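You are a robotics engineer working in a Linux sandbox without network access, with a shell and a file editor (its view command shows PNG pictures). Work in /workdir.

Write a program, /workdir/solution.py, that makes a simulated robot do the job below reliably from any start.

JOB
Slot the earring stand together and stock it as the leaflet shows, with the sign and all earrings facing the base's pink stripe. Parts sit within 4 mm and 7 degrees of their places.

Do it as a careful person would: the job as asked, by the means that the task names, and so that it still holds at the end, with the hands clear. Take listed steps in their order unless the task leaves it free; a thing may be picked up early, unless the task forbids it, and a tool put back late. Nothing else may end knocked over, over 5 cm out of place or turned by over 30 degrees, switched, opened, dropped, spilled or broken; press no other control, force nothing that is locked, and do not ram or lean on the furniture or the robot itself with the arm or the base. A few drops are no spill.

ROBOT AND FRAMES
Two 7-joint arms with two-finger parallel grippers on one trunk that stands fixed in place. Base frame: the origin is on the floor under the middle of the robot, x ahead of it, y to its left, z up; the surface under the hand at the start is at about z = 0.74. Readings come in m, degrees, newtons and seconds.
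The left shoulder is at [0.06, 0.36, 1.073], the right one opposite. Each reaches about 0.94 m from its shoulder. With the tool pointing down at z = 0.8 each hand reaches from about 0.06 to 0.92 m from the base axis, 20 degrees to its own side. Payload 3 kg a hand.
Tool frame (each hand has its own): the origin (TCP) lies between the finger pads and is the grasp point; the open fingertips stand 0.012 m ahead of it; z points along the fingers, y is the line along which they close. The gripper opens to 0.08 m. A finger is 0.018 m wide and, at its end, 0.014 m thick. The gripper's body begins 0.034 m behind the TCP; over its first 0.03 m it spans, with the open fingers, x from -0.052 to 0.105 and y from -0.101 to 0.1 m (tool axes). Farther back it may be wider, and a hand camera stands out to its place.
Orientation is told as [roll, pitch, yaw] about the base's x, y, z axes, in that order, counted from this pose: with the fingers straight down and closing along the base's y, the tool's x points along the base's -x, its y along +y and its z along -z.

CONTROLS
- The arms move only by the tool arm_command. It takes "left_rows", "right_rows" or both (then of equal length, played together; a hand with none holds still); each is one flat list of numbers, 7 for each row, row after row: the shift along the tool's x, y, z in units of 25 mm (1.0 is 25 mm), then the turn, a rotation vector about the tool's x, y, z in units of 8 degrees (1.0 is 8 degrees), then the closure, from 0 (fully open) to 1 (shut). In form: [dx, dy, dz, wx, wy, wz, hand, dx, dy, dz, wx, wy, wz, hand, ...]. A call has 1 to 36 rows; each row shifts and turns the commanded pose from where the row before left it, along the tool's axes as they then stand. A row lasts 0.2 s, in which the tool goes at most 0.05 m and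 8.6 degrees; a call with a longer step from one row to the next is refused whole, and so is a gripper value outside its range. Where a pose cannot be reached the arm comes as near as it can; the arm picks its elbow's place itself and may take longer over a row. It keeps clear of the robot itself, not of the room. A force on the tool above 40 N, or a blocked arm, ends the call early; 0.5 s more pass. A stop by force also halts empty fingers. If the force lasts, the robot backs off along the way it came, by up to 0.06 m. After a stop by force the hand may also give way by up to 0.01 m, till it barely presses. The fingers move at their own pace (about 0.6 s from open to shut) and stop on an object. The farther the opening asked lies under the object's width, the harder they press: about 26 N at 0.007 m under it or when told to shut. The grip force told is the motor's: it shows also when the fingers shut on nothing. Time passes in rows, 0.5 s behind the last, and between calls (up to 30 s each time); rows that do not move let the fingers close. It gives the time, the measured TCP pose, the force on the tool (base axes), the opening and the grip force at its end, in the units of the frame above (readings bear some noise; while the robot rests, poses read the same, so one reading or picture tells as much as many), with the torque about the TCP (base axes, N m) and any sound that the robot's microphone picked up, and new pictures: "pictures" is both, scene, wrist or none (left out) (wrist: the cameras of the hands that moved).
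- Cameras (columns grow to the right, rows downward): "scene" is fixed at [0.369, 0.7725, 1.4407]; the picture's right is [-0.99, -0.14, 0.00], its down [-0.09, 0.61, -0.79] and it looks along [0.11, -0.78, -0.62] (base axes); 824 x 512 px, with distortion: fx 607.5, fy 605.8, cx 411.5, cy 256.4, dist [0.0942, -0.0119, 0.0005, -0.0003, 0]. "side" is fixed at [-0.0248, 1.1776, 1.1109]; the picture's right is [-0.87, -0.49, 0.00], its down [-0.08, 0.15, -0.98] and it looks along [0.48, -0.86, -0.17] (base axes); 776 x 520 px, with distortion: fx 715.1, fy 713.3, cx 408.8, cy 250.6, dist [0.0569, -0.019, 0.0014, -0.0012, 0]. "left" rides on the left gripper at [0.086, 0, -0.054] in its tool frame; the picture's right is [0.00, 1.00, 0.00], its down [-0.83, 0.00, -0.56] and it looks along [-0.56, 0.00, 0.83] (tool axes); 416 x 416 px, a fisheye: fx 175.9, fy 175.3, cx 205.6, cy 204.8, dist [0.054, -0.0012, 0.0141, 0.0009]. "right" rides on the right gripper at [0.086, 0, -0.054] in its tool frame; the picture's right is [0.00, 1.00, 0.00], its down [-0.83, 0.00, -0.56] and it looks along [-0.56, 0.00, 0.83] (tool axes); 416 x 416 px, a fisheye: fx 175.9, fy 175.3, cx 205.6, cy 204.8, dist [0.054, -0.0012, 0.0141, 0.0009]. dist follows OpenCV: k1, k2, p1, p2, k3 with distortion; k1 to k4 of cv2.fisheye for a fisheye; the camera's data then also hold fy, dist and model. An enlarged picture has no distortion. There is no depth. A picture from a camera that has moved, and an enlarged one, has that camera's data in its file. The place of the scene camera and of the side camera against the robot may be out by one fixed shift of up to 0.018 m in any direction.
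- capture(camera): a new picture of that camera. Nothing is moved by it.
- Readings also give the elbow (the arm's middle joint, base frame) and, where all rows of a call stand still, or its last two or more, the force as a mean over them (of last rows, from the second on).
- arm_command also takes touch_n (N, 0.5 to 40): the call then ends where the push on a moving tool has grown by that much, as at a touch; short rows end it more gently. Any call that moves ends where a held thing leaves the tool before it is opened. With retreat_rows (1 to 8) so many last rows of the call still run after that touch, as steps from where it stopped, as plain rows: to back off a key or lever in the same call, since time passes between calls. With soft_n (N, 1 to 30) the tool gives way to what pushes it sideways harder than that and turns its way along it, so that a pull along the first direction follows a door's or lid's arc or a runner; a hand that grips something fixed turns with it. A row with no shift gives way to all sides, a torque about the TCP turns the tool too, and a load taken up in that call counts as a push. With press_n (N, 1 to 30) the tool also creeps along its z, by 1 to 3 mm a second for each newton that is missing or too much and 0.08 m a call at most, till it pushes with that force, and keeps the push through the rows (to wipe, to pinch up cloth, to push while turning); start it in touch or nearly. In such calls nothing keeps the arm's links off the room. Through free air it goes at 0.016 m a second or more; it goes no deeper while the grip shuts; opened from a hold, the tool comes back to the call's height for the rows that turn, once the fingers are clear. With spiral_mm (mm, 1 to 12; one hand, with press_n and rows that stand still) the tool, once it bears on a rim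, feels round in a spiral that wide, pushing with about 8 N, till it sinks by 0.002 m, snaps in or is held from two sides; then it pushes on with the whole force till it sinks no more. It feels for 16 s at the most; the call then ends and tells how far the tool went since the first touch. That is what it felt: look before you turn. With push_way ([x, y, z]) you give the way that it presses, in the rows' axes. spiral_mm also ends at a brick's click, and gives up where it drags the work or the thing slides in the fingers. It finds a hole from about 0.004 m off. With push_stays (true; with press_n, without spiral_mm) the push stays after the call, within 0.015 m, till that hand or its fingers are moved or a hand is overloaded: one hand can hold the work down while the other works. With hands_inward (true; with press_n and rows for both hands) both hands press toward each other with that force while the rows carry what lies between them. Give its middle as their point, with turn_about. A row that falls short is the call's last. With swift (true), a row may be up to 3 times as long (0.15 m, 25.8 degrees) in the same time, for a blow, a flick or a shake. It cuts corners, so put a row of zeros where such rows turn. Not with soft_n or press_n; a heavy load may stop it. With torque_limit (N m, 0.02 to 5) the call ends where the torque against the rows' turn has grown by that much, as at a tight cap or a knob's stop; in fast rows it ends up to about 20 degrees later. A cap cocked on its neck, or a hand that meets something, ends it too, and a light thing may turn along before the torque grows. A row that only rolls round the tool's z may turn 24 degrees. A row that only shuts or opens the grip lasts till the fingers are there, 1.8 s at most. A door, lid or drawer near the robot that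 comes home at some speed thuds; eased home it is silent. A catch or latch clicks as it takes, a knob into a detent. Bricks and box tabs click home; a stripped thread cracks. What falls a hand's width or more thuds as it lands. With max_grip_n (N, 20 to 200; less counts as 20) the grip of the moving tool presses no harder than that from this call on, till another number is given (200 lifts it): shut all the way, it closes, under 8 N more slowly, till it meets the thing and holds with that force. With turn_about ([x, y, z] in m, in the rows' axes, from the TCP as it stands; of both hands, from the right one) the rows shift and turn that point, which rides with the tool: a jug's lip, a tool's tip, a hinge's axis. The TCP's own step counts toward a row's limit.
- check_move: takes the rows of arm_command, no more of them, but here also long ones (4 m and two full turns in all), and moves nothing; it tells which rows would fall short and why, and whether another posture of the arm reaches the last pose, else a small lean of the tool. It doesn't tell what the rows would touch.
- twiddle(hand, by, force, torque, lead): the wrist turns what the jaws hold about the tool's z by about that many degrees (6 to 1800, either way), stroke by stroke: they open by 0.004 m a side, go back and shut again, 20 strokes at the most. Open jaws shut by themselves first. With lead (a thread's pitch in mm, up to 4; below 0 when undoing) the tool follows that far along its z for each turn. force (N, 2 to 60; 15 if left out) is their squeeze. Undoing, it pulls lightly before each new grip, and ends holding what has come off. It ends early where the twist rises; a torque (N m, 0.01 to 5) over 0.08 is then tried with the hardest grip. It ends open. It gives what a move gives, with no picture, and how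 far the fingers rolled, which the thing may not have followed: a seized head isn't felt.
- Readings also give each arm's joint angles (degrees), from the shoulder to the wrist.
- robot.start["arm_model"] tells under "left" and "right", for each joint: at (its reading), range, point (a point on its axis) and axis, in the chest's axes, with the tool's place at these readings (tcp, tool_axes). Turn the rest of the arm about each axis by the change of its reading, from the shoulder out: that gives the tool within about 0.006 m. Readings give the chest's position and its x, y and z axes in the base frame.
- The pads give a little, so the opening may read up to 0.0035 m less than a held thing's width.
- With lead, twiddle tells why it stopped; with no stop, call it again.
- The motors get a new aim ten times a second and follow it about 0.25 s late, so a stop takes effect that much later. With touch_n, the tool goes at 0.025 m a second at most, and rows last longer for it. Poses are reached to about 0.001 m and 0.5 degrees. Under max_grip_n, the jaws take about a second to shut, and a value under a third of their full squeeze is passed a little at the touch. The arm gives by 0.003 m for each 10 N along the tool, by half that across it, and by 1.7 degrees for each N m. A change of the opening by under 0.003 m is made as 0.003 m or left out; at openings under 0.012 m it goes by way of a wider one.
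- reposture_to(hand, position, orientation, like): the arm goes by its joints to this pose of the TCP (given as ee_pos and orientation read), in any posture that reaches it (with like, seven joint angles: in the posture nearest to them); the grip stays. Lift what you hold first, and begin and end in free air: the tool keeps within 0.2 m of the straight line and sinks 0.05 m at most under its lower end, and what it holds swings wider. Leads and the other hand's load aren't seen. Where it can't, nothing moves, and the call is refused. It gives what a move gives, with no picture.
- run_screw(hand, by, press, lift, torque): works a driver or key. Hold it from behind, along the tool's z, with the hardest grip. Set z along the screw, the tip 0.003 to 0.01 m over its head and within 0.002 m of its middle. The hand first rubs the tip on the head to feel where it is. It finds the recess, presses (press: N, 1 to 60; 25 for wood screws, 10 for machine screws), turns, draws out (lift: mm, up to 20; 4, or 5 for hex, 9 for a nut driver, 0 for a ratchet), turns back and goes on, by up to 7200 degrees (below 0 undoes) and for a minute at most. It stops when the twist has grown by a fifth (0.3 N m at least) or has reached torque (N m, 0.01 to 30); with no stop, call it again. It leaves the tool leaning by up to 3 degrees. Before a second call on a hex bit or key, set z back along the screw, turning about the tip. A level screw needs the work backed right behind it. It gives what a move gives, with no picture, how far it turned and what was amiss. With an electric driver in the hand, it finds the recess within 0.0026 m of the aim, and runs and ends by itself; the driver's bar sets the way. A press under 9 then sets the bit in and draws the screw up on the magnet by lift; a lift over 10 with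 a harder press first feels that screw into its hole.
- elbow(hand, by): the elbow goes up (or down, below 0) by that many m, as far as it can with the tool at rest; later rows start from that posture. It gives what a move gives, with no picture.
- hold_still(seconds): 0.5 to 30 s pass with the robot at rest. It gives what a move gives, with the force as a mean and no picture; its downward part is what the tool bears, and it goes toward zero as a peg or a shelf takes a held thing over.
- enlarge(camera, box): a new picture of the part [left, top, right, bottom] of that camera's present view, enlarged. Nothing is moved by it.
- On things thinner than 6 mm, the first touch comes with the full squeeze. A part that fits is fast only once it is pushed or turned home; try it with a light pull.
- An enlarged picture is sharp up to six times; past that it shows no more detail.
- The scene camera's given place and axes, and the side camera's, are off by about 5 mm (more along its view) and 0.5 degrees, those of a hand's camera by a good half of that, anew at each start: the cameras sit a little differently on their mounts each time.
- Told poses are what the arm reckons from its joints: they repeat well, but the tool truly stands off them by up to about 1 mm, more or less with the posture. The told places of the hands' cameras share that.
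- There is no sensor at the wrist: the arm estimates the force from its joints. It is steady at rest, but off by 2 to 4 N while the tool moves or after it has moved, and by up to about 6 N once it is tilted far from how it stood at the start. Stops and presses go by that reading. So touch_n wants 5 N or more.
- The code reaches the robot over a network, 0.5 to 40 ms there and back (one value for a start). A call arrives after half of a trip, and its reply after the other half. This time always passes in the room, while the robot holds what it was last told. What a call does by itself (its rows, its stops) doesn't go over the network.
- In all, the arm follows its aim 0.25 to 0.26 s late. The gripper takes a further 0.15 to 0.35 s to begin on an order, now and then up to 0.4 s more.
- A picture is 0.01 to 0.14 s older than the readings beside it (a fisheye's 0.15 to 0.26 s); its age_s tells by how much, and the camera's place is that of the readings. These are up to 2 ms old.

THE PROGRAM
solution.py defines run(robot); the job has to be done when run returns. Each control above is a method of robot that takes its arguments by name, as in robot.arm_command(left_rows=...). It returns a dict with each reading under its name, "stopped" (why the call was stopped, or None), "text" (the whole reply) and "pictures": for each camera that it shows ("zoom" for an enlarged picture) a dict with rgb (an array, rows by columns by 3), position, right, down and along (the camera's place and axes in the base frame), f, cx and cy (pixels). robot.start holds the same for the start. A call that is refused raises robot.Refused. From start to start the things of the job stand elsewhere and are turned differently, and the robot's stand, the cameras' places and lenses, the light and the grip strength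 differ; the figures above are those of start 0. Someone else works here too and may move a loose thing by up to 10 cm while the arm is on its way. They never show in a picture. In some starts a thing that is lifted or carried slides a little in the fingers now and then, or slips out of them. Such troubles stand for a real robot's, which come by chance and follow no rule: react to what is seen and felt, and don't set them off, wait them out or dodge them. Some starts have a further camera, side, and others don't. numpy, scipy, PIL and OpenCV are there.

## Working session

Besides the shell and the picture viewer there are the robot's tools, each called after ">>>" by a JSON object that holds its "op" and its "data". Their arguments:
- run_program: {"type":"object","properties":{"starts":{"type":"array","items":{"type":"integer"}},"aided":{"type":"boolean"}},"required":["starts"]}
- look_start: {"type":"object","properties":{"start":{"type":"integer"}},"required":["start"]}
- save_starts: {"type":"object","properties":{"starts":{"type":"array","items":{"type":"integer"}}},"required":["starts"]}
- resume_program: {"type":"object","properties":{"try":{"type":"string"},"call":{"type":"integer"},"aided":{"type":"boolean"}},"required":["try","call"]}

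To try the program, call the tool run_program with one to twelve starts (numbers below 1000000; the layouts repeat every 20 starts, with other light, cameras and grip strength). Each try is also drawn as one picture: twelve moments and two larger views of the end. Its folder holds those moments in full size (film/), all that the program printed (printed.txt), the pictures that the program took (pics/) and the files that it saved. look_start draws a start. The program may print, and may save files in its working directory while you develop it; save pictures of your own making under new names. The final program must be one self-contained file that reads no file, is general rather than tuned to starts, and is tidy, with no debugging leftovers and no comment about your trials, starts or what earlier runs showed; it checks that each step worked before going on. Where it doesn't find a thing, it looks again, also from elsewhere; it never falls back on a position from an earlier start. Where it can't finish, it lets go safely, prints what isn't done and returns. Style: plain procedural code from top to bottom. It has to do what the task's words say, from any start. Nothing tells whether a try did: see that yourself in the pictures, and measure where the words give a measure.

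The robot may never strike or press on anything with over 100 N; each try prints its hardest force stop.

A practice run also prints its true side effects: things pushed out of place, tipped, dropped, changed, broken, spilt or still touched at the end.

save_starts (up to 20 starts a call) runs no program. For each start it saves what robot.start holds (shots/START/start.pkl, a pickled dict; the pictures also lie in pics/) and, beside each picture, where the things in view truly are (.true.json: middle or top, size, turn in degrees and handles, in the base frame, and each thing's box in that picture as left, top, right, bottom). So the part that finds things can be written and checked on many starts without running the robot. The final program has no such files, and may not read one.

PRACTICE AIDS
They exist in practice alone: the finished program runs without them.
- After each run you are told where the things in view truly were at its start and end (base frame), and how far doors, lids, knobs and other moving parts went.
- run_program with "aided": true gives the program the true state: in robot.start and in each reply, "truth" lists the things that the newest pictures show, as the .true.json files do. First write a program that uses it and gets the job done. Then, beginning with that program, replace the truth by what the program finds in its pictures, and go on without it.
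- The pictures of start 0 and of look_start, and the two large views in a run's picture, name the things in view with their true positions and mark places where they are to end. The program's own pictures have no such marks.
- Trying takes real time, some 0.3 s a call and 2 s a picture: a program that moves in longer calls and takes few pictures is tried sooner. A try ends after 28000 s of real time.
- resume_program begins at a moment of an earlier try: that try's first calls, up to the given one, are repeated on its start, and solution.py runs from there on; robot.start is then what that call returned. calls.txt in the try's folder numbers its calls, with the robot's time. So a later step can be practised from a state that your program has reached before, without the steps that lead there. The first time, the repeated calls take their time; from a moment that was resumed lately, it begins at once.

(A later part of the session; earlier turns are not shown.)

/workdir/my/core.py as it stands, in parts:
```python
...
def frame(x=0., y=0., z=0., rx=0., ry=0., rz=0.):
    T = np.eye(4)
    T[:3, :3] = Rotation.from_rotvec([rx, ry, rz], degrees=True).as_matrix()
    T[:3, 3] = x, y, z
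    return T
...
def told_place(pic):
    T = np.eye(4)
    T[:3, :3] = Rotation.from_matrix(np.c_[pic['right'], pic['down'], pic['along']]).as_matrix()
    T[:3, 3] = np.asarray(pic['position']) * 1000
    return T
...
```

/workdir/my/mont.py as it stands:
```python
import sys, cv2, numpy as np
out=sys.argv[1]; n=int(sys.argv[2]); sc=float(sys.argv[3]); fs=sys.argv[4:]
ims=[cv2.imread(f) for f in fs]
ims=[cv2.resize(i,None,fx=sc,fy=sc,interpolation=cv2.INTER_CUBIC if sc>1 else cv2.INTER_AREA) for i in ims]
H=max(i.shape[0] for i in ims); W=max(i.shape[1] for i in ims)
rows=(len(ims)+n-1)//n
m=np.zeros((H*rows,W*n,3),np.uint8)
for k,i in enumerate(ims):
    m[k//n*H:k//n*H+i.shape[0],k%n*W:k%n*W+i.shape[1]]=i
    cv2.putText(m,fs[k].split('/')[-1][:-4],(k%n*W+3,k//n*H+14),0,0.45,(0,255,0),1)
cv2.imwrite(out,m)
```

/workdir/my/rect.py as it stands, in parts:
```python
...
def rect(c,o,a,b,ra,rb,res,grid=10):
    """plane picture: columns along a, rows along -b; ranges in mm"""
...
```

>>> {"op": "run_program", "data": {"starts": [0], "aided": true}}

```text
start 0: the program ran to its end; ended at 100 s after 83 calls; force stops 0; side effects: none; picture: runs/006_start0/film.png
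truly, at the start (base frame, m): stand base middle [0.489, -0.088, 0.75], turned -88.0 degrees; stepped side middle [0.489, -0.438, 0.839], turned -89.0 degrees; stepped side middle [0.49, -0.488, 0.839], turned -89.0 degrees; teal display card middle [0.428, -0.277, 0.777], turned -89.0 degrees; purple display card middle [0.429, -0.332, 0.777], turned -89.0 degrees; yellow display card middle [0.43, -0.387, 0.777], turned -89.0 degrees; yellow display card middle [0.478, -0.276, 0.777], turned -89.0 degrees; teal display card middle [0.479, -0.331, 0.777], turned -89.0 degrees; purple display card middle [0.48, -0.386, 0.777], turned -89.0 degrees; purple display card middle [0.528, -0.276, 0.777], turned -89.0 degrees; yellow display card middle [0.529, -0.331, 0.777], turned -89.0 degrees; teal display card middle [0.53, -0.385, 0.777], turned -89.0 degrees; card rail middle [0.368, 0.175, 0.761], turned -82.0 degrees; card rail middle [0.422, 0.183, 0.761], turned -82.0 degrees; card rail middle [0.477, 0.191, 0.761], turned -82.0 degrees; header sign middle [0.531, 0.199, 0.77], turned -82.0 degrees
truly, at the end (base frame, m): stand base middle [0.489, -0.088, 0.75], turned -88.0 degrees; stepped side middle [0.489, -0.438, 0.839], turned -89.0 degrees; stepped side middle [0.49, -0.488, 0.839], turned -89.0 degrees; teal display card middle [0.428, -0.277, 0.777], turned -89.0 degrees; purple display card middle [0.429, -0.332, 0.777], turned -89.0 degrees; yellow display card middle [0.43, -0.387, 0.777], turned -89.0 degrees; yellow display card middle [0.478, -0.276, 0.777], turned -89.0 degrees; teal display card middle [0.479, -0.331, 0.777], turned -89.0 degrees; purple display card middle [0.48, -0.386, 0.777], turned -89.0 degrees; purple display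 card middle [0.528, -0.276, 0.777], turned -89.0 degrees; yellow display card middle [0.529, -0.331, 0.777], turned -89.0 degrees; teal display card middle [0.53, -0.385, 0.777], turned -89.0 degrees; card rail middle [0.368, 0.175, 0.761], turned -82.0 degrees; card rail middle [0.422, 0.183, 0.761], turned -82.0 degrees; card rail middle [0.477, 0.191, 0.761], turned -82.0 degrees; header sign middle [0.531, 0.199, 0.77], turned -82.0 degrees
 0.3] [0. 0. 0.] [0.1, 0.1, 90.0]
go right [ 0.65  -0.05   0.926] [0, 0, 90] -> [0.6497, -0.0499, 0.9264] [0.1, 0.1, 90.0] F [0.7, 0.0, -2.4] gap 0.0801 None 88.1 [-15.0, 42.6, 51.9, 97.1, -38.1, 59.8, -40.1]
go right [ 0.65 -0.05  0.92] [0, 0, 90] -> [0.6499, -0.0495, 0.9199] [0.1, 0.1, 90.0] F [1.1, -0.6, -0.2] gap 0.0801 None 89.5 [-14.7, 43.1, 51.4, 97.2, -38.4, 59.3, -40.0]
ERR [-0.1  0.5 -0.1] [0. 0. 0.] [0.1, 0.1, 90.0]
go right [ 0.6501 -0.0504  0.9261] [0, 0, 90] -> [0.6501, -0.0504, 0.9264] [0.1, 0.1, 90.0] F [1.0, 0.6, -2.4] gap 0.0801 None 90.4 [-15.0, 42.5, 51.8, 97.1, -38.0, 59.8, -40.3]
go right [ 0.6501 -0.0504  0.9201] [0, 0, 90] -> [0.6503, -0.0502, 0.9205] [0.1, 0.1, 90.0] F [0.3, -0.3, 0.5] gap 0.0801 None 91.7 [-14.7, 42.9, 51.4, 97.2, -38.3, 59.3, -40.1]
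ERR [ 0.3 -0.2  0.5] [ 0.07 -0.35  0.07] [0.1, 0.1, 90.0]
go right [ 0.6499 -0.0502  0.9257] [0, 0, 90] -> [0.6499, -0.0504, 0.9264] [0.1, 0.1, 90.0] F [-0.7, -0.7, -2.4] gap 0.0801 None 92.4 [-14.9, 42.4, 51.7, 97.1, -37.9, 59.7, -40.3]
go right [ 0.6499 -0.0502  0.9197] [0, 0, 90] -> [0.6501, -0.0496, 0.9203] [0.1, 0.1, 90.0] F [-0.6, -1.1, -0.4] gap 0.0801 None 93.8 [-14.5, 42.9, 51.3, 97.2, -38.2, 59.2, -40.1]
ERR [0.1 0.4 0.3] [-0.14 -0.21 -0.28] [0.1, 0.1, 90.0]
go right [ 0.6498 -0.0505  0.9255] [0, 0, 90] -> [0.65, -0.0507, 0.9259] [0.1, 0.1, 90.0] F [-0.6, -0.3, -2.1] gap 0.0801 None 94.5 [-14.9, 42.4, 51.6, 97.2, -37.8, 59.6, -40.3]
go right [ 0.6498 -0.0505  0.9195] [0, 0, 90] -> [0.6502, -0.0503, 0.9194] [0.1, 0.1, 90.0] F [0.3, -0.4, 0.2] gap 0.0801 None 95.8 [-14.5, 42.9, 51.1, 97.3, -38.1, 59.1, -40.1]
ERR [ 0.2 -0.3 -0.6] [-0.21 -0.49 -0.49] [0.1, 0.1, 90.0]
go right [ 0.6497 -0.0503  0.9259] [0, 0, 90] -> [0.6494, -0.0505, 0.9264] [0.1, 0.1, 90.0] F [0.9, 0.3, -0.8] gap 0.0801 None 96.7 [-14.8, 42.2, 51.5, 97.3, -37.7, 59.5, -40.3]
go right [ 0.6497 -0.0503  0.9199] [0, 0, 90] -> [0.6496, -0.0505, 0.9197] [0.1, 0.1, 90.0] F [0.9, 0.6, 1.3] gap 0.0801 None 98.1 [-14.5, 42.7, 51.0, 97.4, -38.0, 59.0, -40.2]
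ERR [-0.4 -0.5 -0.3] [-0.35 -0.28 -0.07] [0.1, 0.1, 90.0]
go right [ 0.6499 -0.0499  0.9261] [0, 0, 90] -> [0.6496, -0.05, 0.9267] [0.1, 0.1, 90.0] F [0.5, 0.7, -1.3] gap 0.0801 None 99.0 [-14.7, 42.2, 51.4, 97.2, -37.5, 59.6, -40.4]
go right [ 0.6499 -0.0499  0.9201] [0, 0, 90] -> [0.6496, -0.0499, 0.9208] [0.1, 0.1, 90.0] F [0.9, -0.1, 1.4] gap 0.0801 None 100.3 [-14.4, 42.6, 51.0, 97.3, -37.9, 59.1, -40.3]
ERR [-0.4  0.1  0.8] [-0.07  0.07  0.14] [0.1, 0.1, 90.0]
```

```bash
cd /workdir; R=$(ls -d runs/* | tail -1); cat $R/printed.txt | grep -E 'ERR|touch|force|Trace|Error' | cut -c1-200; python3 my/mont.py my/a.png 4 1 $(ls $R/pics/*zoom.png | tail -n +4)
```

```text
ERR [-0.1  0.5  0.3] [0. 0. 0.] [0.1, 0.1, 0.1]
ERR [-0.3  0.6  0.1] [0. 0. 0.] [0.1, 0.1, 0.1]
ERR [-0.3  0.2  0.3] [0. 0. 0.] [0.1, 0.1, 0.1]
ERR [ 0.   0.4 -0.8] [ 0.21 -0.14 -0.21] [0.1, 0.1, 0.1]
ERR [ 0.2 -0.1  0.4] [ 0.21 -0.42  0.35] [0.1, 0.1, 0.1]
ERR [ 0.1 -0.1  0.3] [ 0.07 -0.35  0.07] [0.1, 0.1, 0.1]
ERR [ 0.  -0.1  0.5] [ 0.   -0.28 -0.14] [0.1, 0.1, 0.1]
ERR [-0.1  0.  -0.6] [ 0.   -0.21 -0.49] [0.1, 0.1, 0.1]
ERR [-0.3  0.2  0.4] [0. 0. 0.] [0.1, 0.1, 90.0]
ERR [-0.2  0.2  0.3] [0. 0. 0.] [0.1, 0.1, 90.0]
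ERR [-0.1  0.5 -0.1] [0. 0. 0.] [0.1, 0.1, 90.0]
ERR [ 0.3 -0.2  0.5] [ 0.07 -0.35  0.07] [0.1, 0.1, 90.0]
ERR [0.1 0.4 0.3] [-0.14 -0.21 -0.28] [0.1, 0.1, 90.0]
ERR [ 0.2 -0.3 -0.6] [-0.21 -0.49 -0.49] [0.1, 0.1, 90.0]
ERR [-0.4 -0.5 -0.3] [-0.35 -0.28 -0.07] [0.1, 0.1, 90.0]
ERR [-0.4  0.1  0.8] [-0.07  0.07  0.14] [0.1, 0.1, 90.0]
```

View /workdir/my/a.png

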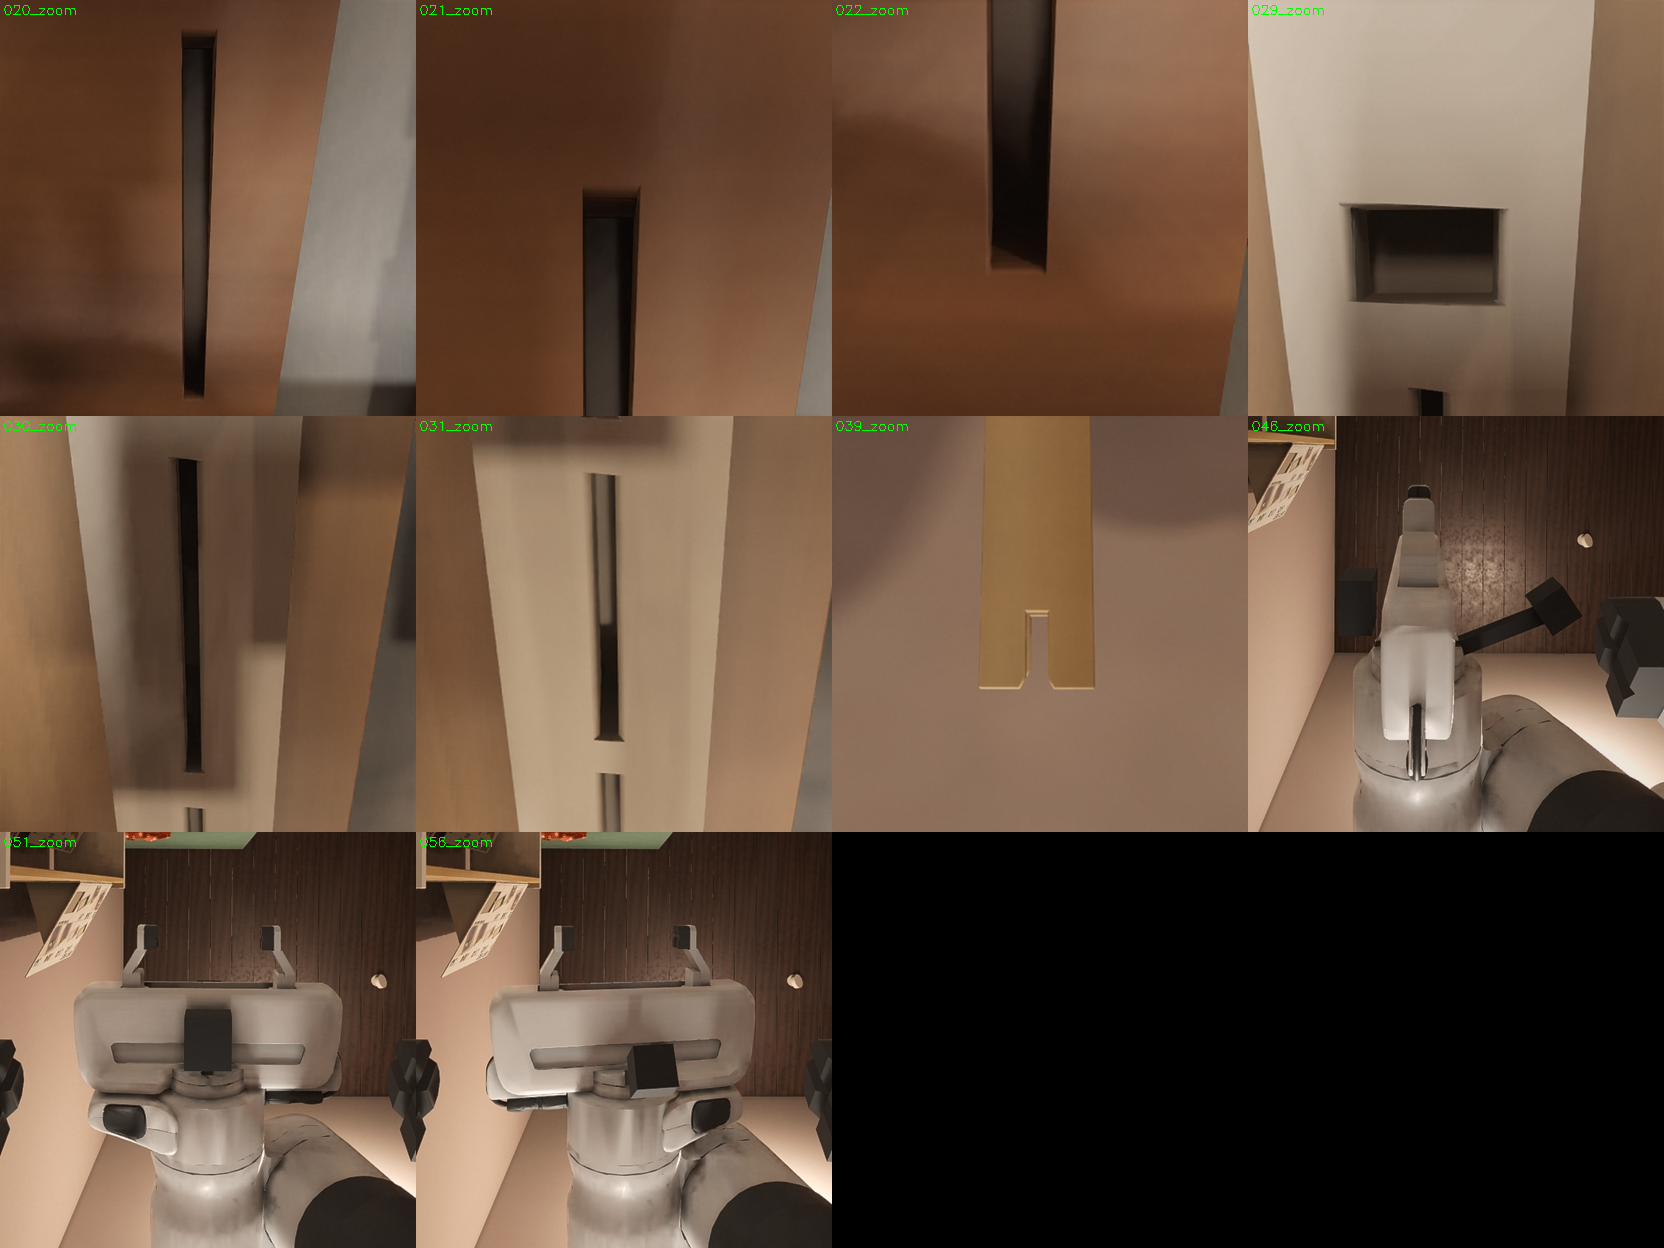

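```bash
cd /workdir; cat > my/m2.py <<'E'
import sys,pickle; sys.path.insert(0,'my')
from core import *
import rect as RC
np.set_printoptions(precision=3,suppress=True,linewidth=160)
L=pickle.load(open('runs/006_start0/log.pkl','rb'))
print([(i,l['tag']) for i,l in enumerate(L)])
K=frame(1.252,-1.374,0.443,-0.111,0.166,-0.089)
def fixed(i):
    p=dict(L[i]['pic']); T=told_place(p)@K
    p['position']=T[:3,3]/1000; p['right'],p['down'],p['along']=T[:3,:3].T; return p
B=frame(489,-88,760,0,0,-88)@frame(.61,.81,0,0,0,-.416)
def R(i,T,ra,rb,res,grid=5,ax=(0,1)):
    im=RC.rect(fixed(i),T[:3,3]/1000,T[:3,ax[0]],T[:3,ax[1]],ra,rb,res,grid); return cv2.convertScaleAbs(im,alpha=1.25)
Rl=frame(368,175,769,0,0,-82)
ims=[R(8,B,(-92,-78),(-48,-18),0.05,2),R(9,B,(-92,-78),(18,48),0.05,2),R(11,Rl,(72,96),(-15,15),0.05,2),R(13,Rl,(-30,-10),(-15,15),0.05,2),R(13,Rl,(14,34),(-15,15),0.05,2)]
a=np.hstack([i[:600] for i in ims])
Sd=frame(489,-435,758,0,0,-89)
ims=[R(15,Sd,(46,80),(150,180),0.05,2,(1,2))]
def tool(i): 
    s=L[i]['S']; T=np.eye(4); T[:3,3]=np.array(s['left_ee_pos'])*1000; return T
ims+=[R(17,tool(17),(-120,70),(-20,130),0.25,10,(0,2))]
ims+=[R(19,tool(19)@frame(0,-10,0),(-115,0),(-20,130),0.25,10,(0,2))]
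b=np.hstack([i[:600] for i in ims]); W=max(a.shape[1],b.shape[1])
cv2.imwrite('my/a.png',np.vstack([np.pad(i,((0,0),(0,W-i.shape[1]),(0,0))) for i in (a,b)]))
E
python3 my/m2.py
```

```text
[(0, 'base'), (1, 'base'), (2, 'base'), (3, 'base'), (4, 'base'), (5, 'base'), (6, 'slot'), (7, 'slot'), (8, 'slot'), (9, 'slot'), (10, 'rail'), (11, 'rail'), (12, 'rail'), (13, 'rail'), (14, 'post'), (15, 'post'), (16, 'hand0'), (17, 'hand0'), (18, 'hand1'), (19, 'hand1'), (20, 'hand2'), (21, 'hand2')]
```

View /workdir/my/a.png

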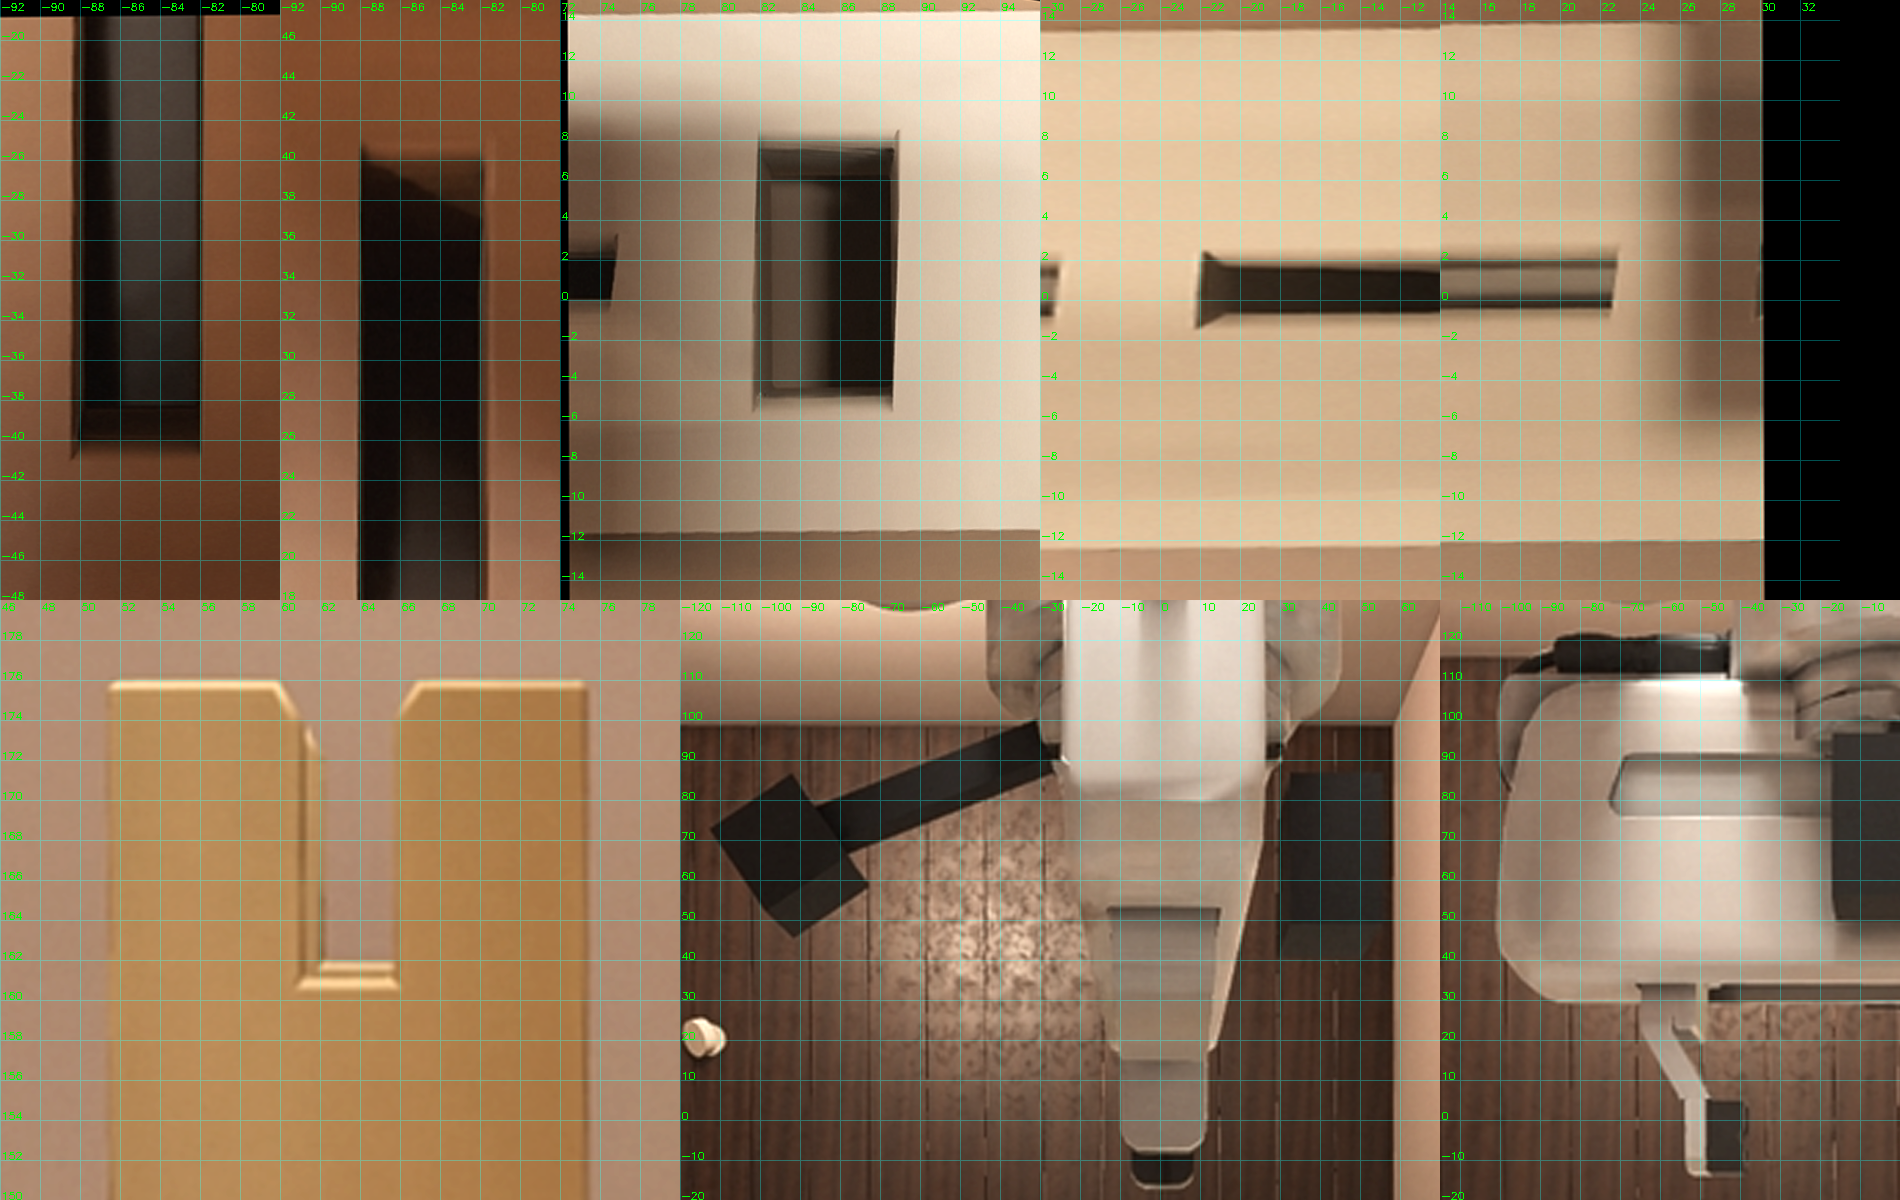

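```bash
cd /workdir
mkdir -p src; cat > src/a_base.py <<'E'
"""Slot the earring stand together and stock it in the order of its leaflet.

Lengths are in mm and angles in degrees; a pose is a 4 x 4 matrix in the robot's base frame.
The stand's frame lies in the middle of the base's top, with y pointing away from the pink stripe.
"""
import cv2
import numpy as np
from scipy.ndimage import gaussian_filter1d
from scipy.optimize import least_squares
from scipy.spatial.transform import Rotation

inv = np.linalg.inv
norm = np.linalg.norm
state = {}


class Trouble(Exception):
    """A step did not work out."""


# ---------------------------------------------------------------- poses

def frame(x=0.0, y=0.0, z=0.0, rx=0.0, ry=0.0, rz=0.0):
    """The pose with this shift and rotation vector."""
    pose = np.eye(4)
    pose[:3, :3] = Rotation.from_rotvec([rx, ry, rz], degrees=True).as_matrix()
    pose[:3, 3] = x, y, z
    return pose


def six(pose):
    """The shift and rotation vector of a pose."""
    return np.r_[pose[:3, 3], Rotation.from_matrix(pose[:3, :3]).as_rotvec(degrees=True)]


def apply(pose, points):
    return np.asarray(points, float) @ pose[:3, :3].T + pose[:3, 3]


def wrap(angle):
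    return (angle + 180) % 360 - 180


def yaw_of(pose):
    """The turn of a pose about the vertical, read from its y axis."""
    return np.degrees(np.arctan2(-pose[0, 1], pose[1, 1]))


def lean_of(pose):
    return np.degrees(np.arccos(np.clip(pose[2, 2], -1, 1)))


def raised(pose, height):
    return frame(z=height) @ pose


def blend(first, last, share):
    return first @ frame(*six(inv(first) @ last) * share)


DOWN = frame(ry=180)


# ---------------------------------------------------------------- shapes of the parts and of the hand

def ring(points):
    return [(points[i - 1], points[i]) for i in range(len(points))]


def oblong(x0, x1, y0, y1, z):
    return ring([(x0, y0, z), (x1, y0, z), (x1, y1, z), (x0, y1, z)])


def block_edges(x0, x1, y0, y1, z0, z1):
    uprights = [((x, y, z0), (x, y, z1)) for x in (x0, x1) for y in (y0, y1)]
    return oblong(x0, x1, y0, y1, z1) + oblong(x0, x1, y0, y1, z0) + uprights


def plate_edges(outline, thickness, axis):
    """The edges of a plate that is cut to an outline and is thin along the given axis."""
    faces = [[np.insert(np.array(p, float), axis, way * thickness / 2) for p in outline] for way in (-1, 1)]
    return ring(faces[0]) + ring(faces[1]) + list(zip(*faces))


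def shape(edges, blocks, step):
    """Points along the edges, with their directions, and the blocks (x0, x1, y0, y1, z0, z1) that fill the shape."""
    points, ways = [], []
    for a, b in np.array(edges, float):
        length = norm(b - a)
        count = max(3, int(length / step))
        points += [a + (b - a) * (k + 1) / (count + 1) for k in range(count)]
        ways += [(b - a) / length] * count
    return {'points': np.array(points), 'ways': np.array(ways), 'blocks': np.array(blocks, float)}


TABLE = 740.0
SIDE_X = 85.0
TIERS = ((-46.0, 20.0), (-2.0, 55.0), (40.0, 90.0))
COLUMNS = (0.0, -52.0, 52.0)
POST_Y, POST_TOP = 72.0, 175.0

BASE = shape(
    oblong(-110, 110, -90, 90, 0) + oblong(-110, 110, -90, 90, -20) + oblong(-70, 70, -84, -72, 0.1)
    + oblong(-88.15, -81.85, -40.3, 40.3, -0.2) + oblong(81.85, 88.15, -40.3, 40.3, -0.2),
    [(-110, 110, -90, 90, -20, -0.3)], 6)

SIDE_OUTLINE = [(-66, 0), (-66, 20), (-52, 20), (-52, 32), (-40, 32), (-40, 20), (-22, 20), (-22, 55), (-8, 55),
                (-8, 67), (4, 67), (4, 55), (22, 55), (22, 90), (34, 90), (34, 102), (46, 102), (46, 90), (60, 90),
                (60, 175), (84, 175), (84, 0), (40, 0), (40, -12), (-40, -12), (-40, 0)]
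SIDE = shape(
    plate_edges(SIDE_OUTLINE, 6, 0),
    [(-3, 3, -40, 40, -12, 1), (-3, 3, -66, 84, 0, 20), (-3, 3, -22, 84, 0, 55), (-3, 3, 22, 84, 0, 90),
     (-3, 3, 60, 84, 0, 175)] + [(-3, 3, y - 6, y + 6, z - 1, z + 12) for y, z in TIERS], 5)

RAIL = shape(
    block_edges(-105, 105, -13, 13, -15, 0)
    + [edge for x in (-SIDE_X, SIDE_X) for edge in oblong(x - 3.4, x + 3.4, -6.3, 6.3, -0.4)]
    + [edge for x in COLUMNS for edge in oblong(x - 22.35, x + 22.35, -1.25, 1.25, -0.4)],
    [(-105, 105, -13, 13, -15, -0.5)], 5)

SIGN = shape(
    plate_edges([(-100, 0), (-100, 44), (-92, 52), (92, 52), (100, 44), (100, 0), (88.5, 0), (88.5, 15), (81.5, 15),
                 (81.5, 0), (-81.5, 0), (-81.5, 15), (-88.5, 15), (-88.5, 0)], 4, 1),
    [(-100, 100, -2, 2, 0, 44), (-92, 92, -2, 2, 0, 52)], 5)

CARD = shape(block_edges(-22, 22, -0.9, 0.9, 0, 58), [(-22, 22, -0.9, 0.9, 0, 58)], 3)

HAND_BODY = [(-26, 26, -88, 88, -110, -34), (-26, 26, -102, 102, -110, -44), (-57, -26, -17, 17, -88, -41),
             (-48, 48, -48, 48, -220, -100)]
HAND_CAMERA = [(74, 112, -14, 14, -87, -45), (26, 80, -7, 7, -101, -66)]


def finger_blocks(gap):
    half = gap / 2
    return [(-9.5, 9.5, half, half + 14.5, -10, 12), (-9.5, 9.5, -half - 14.5, -half, -10, 12),
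            (-11, 11, half + 4, half + 26, -34, -9), (-11, 11, -half - 26, -half - 4, -34, -9)]

E
cat > src/b_fit.py <<'E'

# ---------------------------------------------------------------- fitting shapes to pictures

def pixels(picture, points):
    """Where points, given in the camera's axes, show in its picture."""
    x, y, z = points[..., 0], points[..., 1], points[..., 2]
    if picture.get('model') == 'fisheye':
        radius = np.maximum(np.hypot(x, y), 1e-9)
        angle = np.arctan2(radius, z)
        scale = angle * np.polyval(np.r_[picture['dist'][::-1], 1], angle ** 2) / radius
    else:
        scale = 1 / np.maximum(z, 1e-3)
    return np.stack([picture['cx'] + picture['f'] * scale * x,
                     picture['cy'] + picture.get('fy', picture['f']) * scale * y], -1)


def project(view, points):
    return pixels(view['picture'], apply(inv(view['place']), points))


def in_picture(view, spots, border=4):
    picture = view['picture']
    height, width = picture['rgb'].shape[:2]
    inside = np.all((spots > border) & (spots < np.array([width, height]) - 1 - border), axis=-1)
    if picture.get('model') == 'fisheye':
        inside &= norm(spots - [picture['cx'], picture['cy']], axis=-1) < width / 2 - border - 4
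    return inside


def hidden(eye, points, solids, grow):
    """Which points lie behind one of the solids (pose, blocks), each grown by so much."""
    behind = np.zeros(len(points), bool)
    for pose, blocks in solids:
        blocks = np.asarray(blocks, float)
        start = apply(inv(pose), eye)
        rays = (apply(inv(pose), points) - start)[:, None] + 1e-9
        low, high = (blocks[:, 0::2] - grow - start) / rays, (blocks[:, 1::2] + grow - start) / rays
        enter, leave = np.minimum(low, high).max(2), np.maximum(low, high).min(2)
        behind |= ((enter < leave) & (enter < 1) & (leave > 0)).any(1)
    return behind


def edge_candidates(picture, spots, normals, reach):
    """Offsets along the normals at which the picture has an edge, and how distinct each is (0 to 1)."""
    offsets = np.arange(-reach - 3, reach + 3.01, 0.5)
    along = normals[:, ::-1] * [-1, 1]
    image = picture['rgb'].astype(np.float32)
    colour = 0
    for aside in (-1.0, 0.0, 1.0):
        at = ((spots + aside * along)[:, None] + offsets[:, None] * normals[:, None]).astype(np.float32)
        colour = colour + cv2.remap(image, at[..., 0], at[..., 1], cv2.INTER_CUBIC, borderMode=cv2.BORDER_REPLICATE)
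    slope = norm(gaussian_filter1d(colour * 2 / 3, 1.5, axis=1, order=1), axis=2)[:, 5:-5]
    before, middle, after = slope[:, :-2], slope[:, 1:-1], slope[:, 2:]
    strength = np.where((middle > before) & (middle >= after), middle ** 2 / (middle ** 2 + 5.0 ** 2), 0)
    place = offsets[6:-6] + 0.25 * (before - after) / np.minimum(before - 2 * middle + after, -1e-6)
    best = np.argsort(-strength, axis=1)[:, :2 + int(reach // 5)]
    strength = np.take_along_axis(strength, best, 1)
    return np.where(strength > 0.1, np.take_along_axis(place, best, 1), 1e3), strength


def edge_evidence(view, model, pose, pivot, spread, solids):
    """For the model's edge points in sight: their pixels, normals, motion per unit of spread, and nearby edges."""
    points, ways = apply(pose, model['points']), model['ways'] @ pose[:3, :3].T
    eye = view['place'][:3, 3]
    spots = project(view, points)
    along = project(view, points + 0.01 * ways) - spots
    seen = in_picture(view, spots) & (norm(np.cross(ways, points - eye), axis=1) > 0.25 * norm(points - eye, axis=1))
    seen &= ~hidden(eye, points, [(pose, model['blocks'])], -0.03) & ~hidden(eye, points, view['solids'] + solids, 0)
    if not seen.any():
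        return None
    points, spots = points[seen], spots[seen]
    normals = along[seen][:, ::-1] * [1, -1] / norm(along[seen], axis=1)[:, None]
    motion = np.stack([((project(view, apply(pivot @ frame(*step) @ inv(pivot), points)) - spots) * normals).sum(1)
                       for step in np.diag(spread) * 0.01], 1) * 100
    reach = int(np.clip(2.5 * np.percentile(norm(motion, axis=1), 90), 3, 40))
    offsets, strength = edge_candidates(view['picture'], spots, normals, reach)
    spare = ((0, 0), (0, 10 - offsets.shape[1]))
    return {'points': model['points'][seen], 'spots': spots, 'normals': normals, 'motion': motion,
            'offsets': np.pad(offsets, spare, constant_values=1e3), 'strength': np.pad(strength, spare)}


def matches(evidence, moves, tolerance):
    """For each trial move: each point's best edge offset, and how well it agrees."""
    miss = evidence['offsets'] - (moves @ evidence['motion'].T)[..., None].astype(np.float32)
    agreement = evidence['strength'] * np.maximum(1 - (miss / tolerance) ** 2, 0) ** 2
    best = agreement.argmax(2)
    return evidence['offsets'][np.arange(best.shape[1]), best], agreement.max(2)


def fit(views, model, pose, spread, solids=(), pivot=None):
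    """The pose at which the model's edges best match the views, and the share of them that match.

    spread holds the uncertainty of the given pose along and about the axes of the pivot (by default its own).
    """
    pivot = pose if pivot is None else pivot
    spread = np.asarray(spread, float)
    chance = np.random.default_rng(0)
    move, fitted = np.zeros(6), pose
    for stage in range(3):
        parts = [edge_evidence(view, model, fitted, pivot, spread, list(solids)) for view in views]
        if sum(len(part['spots']) for part in parts if part) < 12:
            return {'pose': pose, 'support': 0.0, 'marks': []}
        evidence = {key: np.concatenate([part[key] for part in parts if part]) for key in ('motion', 'offsets', 'strength')}
        used = (evidence['strength'] > 0).any(0)
        used[0] = True
        for key in ('offsets', 'strength'):
            evidence[key] = evidence[key][:, used].astype(np.float32)
        motion = evidence['motion']
        if stage == 0:
            trials = chance.normal(size=(800, 6)) * chance.uniform(0.2, 1.3, (800, 1))
            coarse = np.clip(np.median(norm(motion, axis=1)) / 2, 3, 10)
            trials = trials[np.argsort(-matches(evidence, trials, coarse)[1].sum(1))[:40]]
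            tolerances = np.geomspace(coarse, 1.5, 7)
        elif stage == 1:
            loose = np.linalg.cholesky(inv(motion.T @ motion / 25 ** 2 + np.eye(6)))
            trials = chance.normal(size=(40, 6)) @ loose.T
            tolerances = np.geomspace(4, 1.5, 6)
        else:
            trials, tolerances = np.zeros((0, 6)), [1.5, 1.2, 1.2]
        trials = np.r_[trials, np.zeros((1, 6))]
        for tolerance in tolerances:
            offsets, weights = matches(evidence, trials, tolerance)
            weighted = weights[:, None] * motion.T * (2 / tolerance) ** 2
            pull = weighted @ np.where(weights > 0, offsets, 0)[..., None] - move[:, None]
            trials = np.linalg.solve(weighted @ motion + np.eye(6), pull)[..., 0]
        offsets, weights = matches(evidence, trials, 1.5)
        best = np.argmax(weights.sum(1) - 0.5 * ((trials + move) ** 2).sum(1))
        move = move + trials[best]
        fitted = pivot @ frame(*move * spread) @ inv(pivot) @ pose
    marks, first = [], 0
    for view, part in zip(views, parts):
        if part:
            rows = slice(first, first + len(part['spots']))
            good = weights[best, rows] > 0.3
            found = part['spots'] + offsets[best, rows, None] * part['normals']
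            marks.append((view, part['points'][good], found[good], part['normals'][good]))
            first = rows.stop
    return {'pose': fitted, 'support': float(weights[best].mean()), 'marks': marks}

E
cat > my/dv.py <<'E'
import sys,pickle,time,glob,os
src=''.join(open(f).read() for f in sorted(glob.glob('/workdir/src/*.py')))
exec(compile(src,'sol','exec'))
np.set_printoptions(precision=2,suppress=True,linewidth=180)
def told(p):
    T=np.eye(4); T[:3,:3]=Rotation.from_matrix(np.c_[p['right'],p['down'],p['along']]).as_matrix(); T[:3,3]=np.array(p['position'])*1000; return T
def draw(view,model,pose,solids=(),marks=None,sc=2):
    im=cv2.resize(view['picture']['rgb'][...,::-1].copy(),None,fx=sc,fy=sc,interpolation=cv2.INTER_CUBIC)
    e=edge_evidence(view,model,pose,pose,np.ones(6)*0.01,list(solids))
    if e is not None:
        _,w=matches(e,np.zeros((1,6)),1.5)
        for s,k in zip(e['spots'],w[0]):
            cv2.circle(im,tuple(np.round(((s+0.5)*sc-0.5)*16).astype(int).tolist()),20,(0,255,0) if k>0.3 else (255,0,255),-1,cv2.LINE_AA,4)
    return im
def tile(ims,n,path='/workdir/my/a.png'):
    H=max(i.shape[0] for i in ims); W=max(i.shape[1] for i in ims); rows=(len(ims)+n-1)//n
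    m=np.zeros((H*rows,W*n,3),np.uint8)
    for k,i in enumerate(ims): m[k//n*H:k//n*H+i.shape[0],k%n*W:k%n*W+i.shape[1]]=i
    cv2.imwrite(path,m)
E
cat > my/t1.py <<'E'
exec(open('/workdir/my/dv.py').read())
K=frame(1.252,-1.374,0.443,-0.111,0.166,-0.089)
def V(l):
    h=l['cam']; s=l['S']; T=np.eye(4); T[:3,:3]=Rotation.from_euler('xyz',s[h+'_orientation'],degrees=True).as_matrix()@DOWN[:3,:3]; T[:3,3]=np.array(s[h+'_ee_pos'])*1000
    return {'picture':l['pic'],'place':told(l['pic'])@(K if h=='right' else np.eye(4)),'tool':T,'solids':[(T,HAND_BODY+finger_blocks(s[h+'_finger_gap']*1000))]}
L=pickle.load(open('runs/005_start0/log.pkl','rb'))
rng=np.random.default_rng(1); ims=[]
def test(name,idx,model,inhand,spread):
    vs=[V(L[i]) for i in idx]; T=vs[0]['tool']
    for k in range(5):
        t=time.time(); r=fit(vs,model,T@frame(*rng.normal(size=6)*spread*(k>0))@inhand,spread,pivot=T)
        print(name,six(inv(T)@r['pose']@inv(inhand)),round(r['support'],2),round(time.time()-t,2))
    ims.append(draw(vs[-1],model,r['pose'],sc=1.5))
sp=np.array([3,.5,3,.5,3,.5])
test('side',[1],SIDE,inv(frame(0,72,147.6,rz=90)@DOWN),sp)
test('card',[9,10],CARD,inv(frame(0,0,52.7,rz=180)@DOWN),sp)
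test('sign',[15],SIGN,inv(frame(0,0,39.5)@DOWN),sp*[1,3,1,1,1,1])
test('rail',[21],RAIL,inv(frame(0,0,-.5)@DOWN),sp*[1,3,1,1,1,1])
v=V(L[1])
for k in range(4):
    s=np.array([5,5,.5,.1,.1,2]); B=frame(489,-88,760,0,0,-88); t=time.time(); r=fit([v],BASE,B@frame(*rng.normal(size=6)*s),s); print('base',six(inv(B)@r['pose']),r['support'],time.time()-t)
ims.append(draw(v,BASE,r['pose'],sc=1.5))
v=V(L[2]); B=frame(368,175,769,0,0,-82)
tile(ims,3)
E
python3 my/t1.py
```

```text
side [-0.08 -0.29  0.74  0.1  -0.14  0.04] 0.82 0.04
side [-0.12 -0.29  0.77  0.13 -0.12  0.07] 0.82 0.03
side [-0.1  -0.29  0.75  0.11 -0.14  0.04] 0.82 0.03
side [-0.16 -0.3   0.79  0.12 -0.09  0.07] 0.82 0.03
side [-0.22 -0.31  0.83  0.1  -0.05  0.05] 0.82 0.03
card [-4.25 -0.36  2.95 -1.03 -1.66 -0.32] 0.6 0.03
card [-5.43 -0.68  3.56 -0.94 -2.17  0.5 ] 0.61 0.03
card [-5.36 -0.68  3.55 -0.93 -2.15  0.5 ] 0.61 0.02
card [-4.23 -0.34  2.95 -1.03 -1.64 -0.41] 0.6 0.03
card [ 4.03 -0.34  0.26 -0.63 -4.36  0.76] 0.59 0.03
sign [ 2.51 -0.91 -1.37  0.01  2.13  0.2 ] 0.76 0.02
sign [ 2.43 -0.92 -1.68  0.03  1.96  0.19] 0.77 0.02
sign [ 2.4  -0.96 -1.64  0.3   2.1   0.19] 0.76 0.01
sign [ 2.69 -0.92 -1.52  0.1   1.69  0.19] 0.77 0.01
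sign [ 2.48 -0.91 -1.58 -0.02  2.04  0.2 ] 0.75 0.01
rail [ 2.49 -1.98 -3.01 -0.29 -0.08  0.08] 0.82 0.03
rail [ 2.49 -1.98 -3.02 -0.15 -0.09  0.09] 0.82 0.03
rail [ 2.25  0.5   7.37  0.22  0.7  -0.1 ] 0.46 0.02
rail [ 2.49 -1.98 -3.02 -0.23 -0.08  0.09] 0.82 0.03
rail [ 2.49 -1.97 -3.02 -0.08 -0.09  0.09] 0.82 0.03
base [ 1.95 -0.03 -0.62  0.06  0.27 -0.46] 0.8915669322013855 0.026190757751464844
base [ 1.84  0.01 -0.19 -0.06 -0.02 -0.45] 0.8927428126335144 0.028505325317382812
base [ 1.85  0.02 -0.03 -0.09 -0.02 -0.46] 0.893328070640564 0.026296138763427734
base [ 1.86 -0.04 -0.27  0.14  0.01 -0.45] 0.8921005725860596 0.02413630485534668
```

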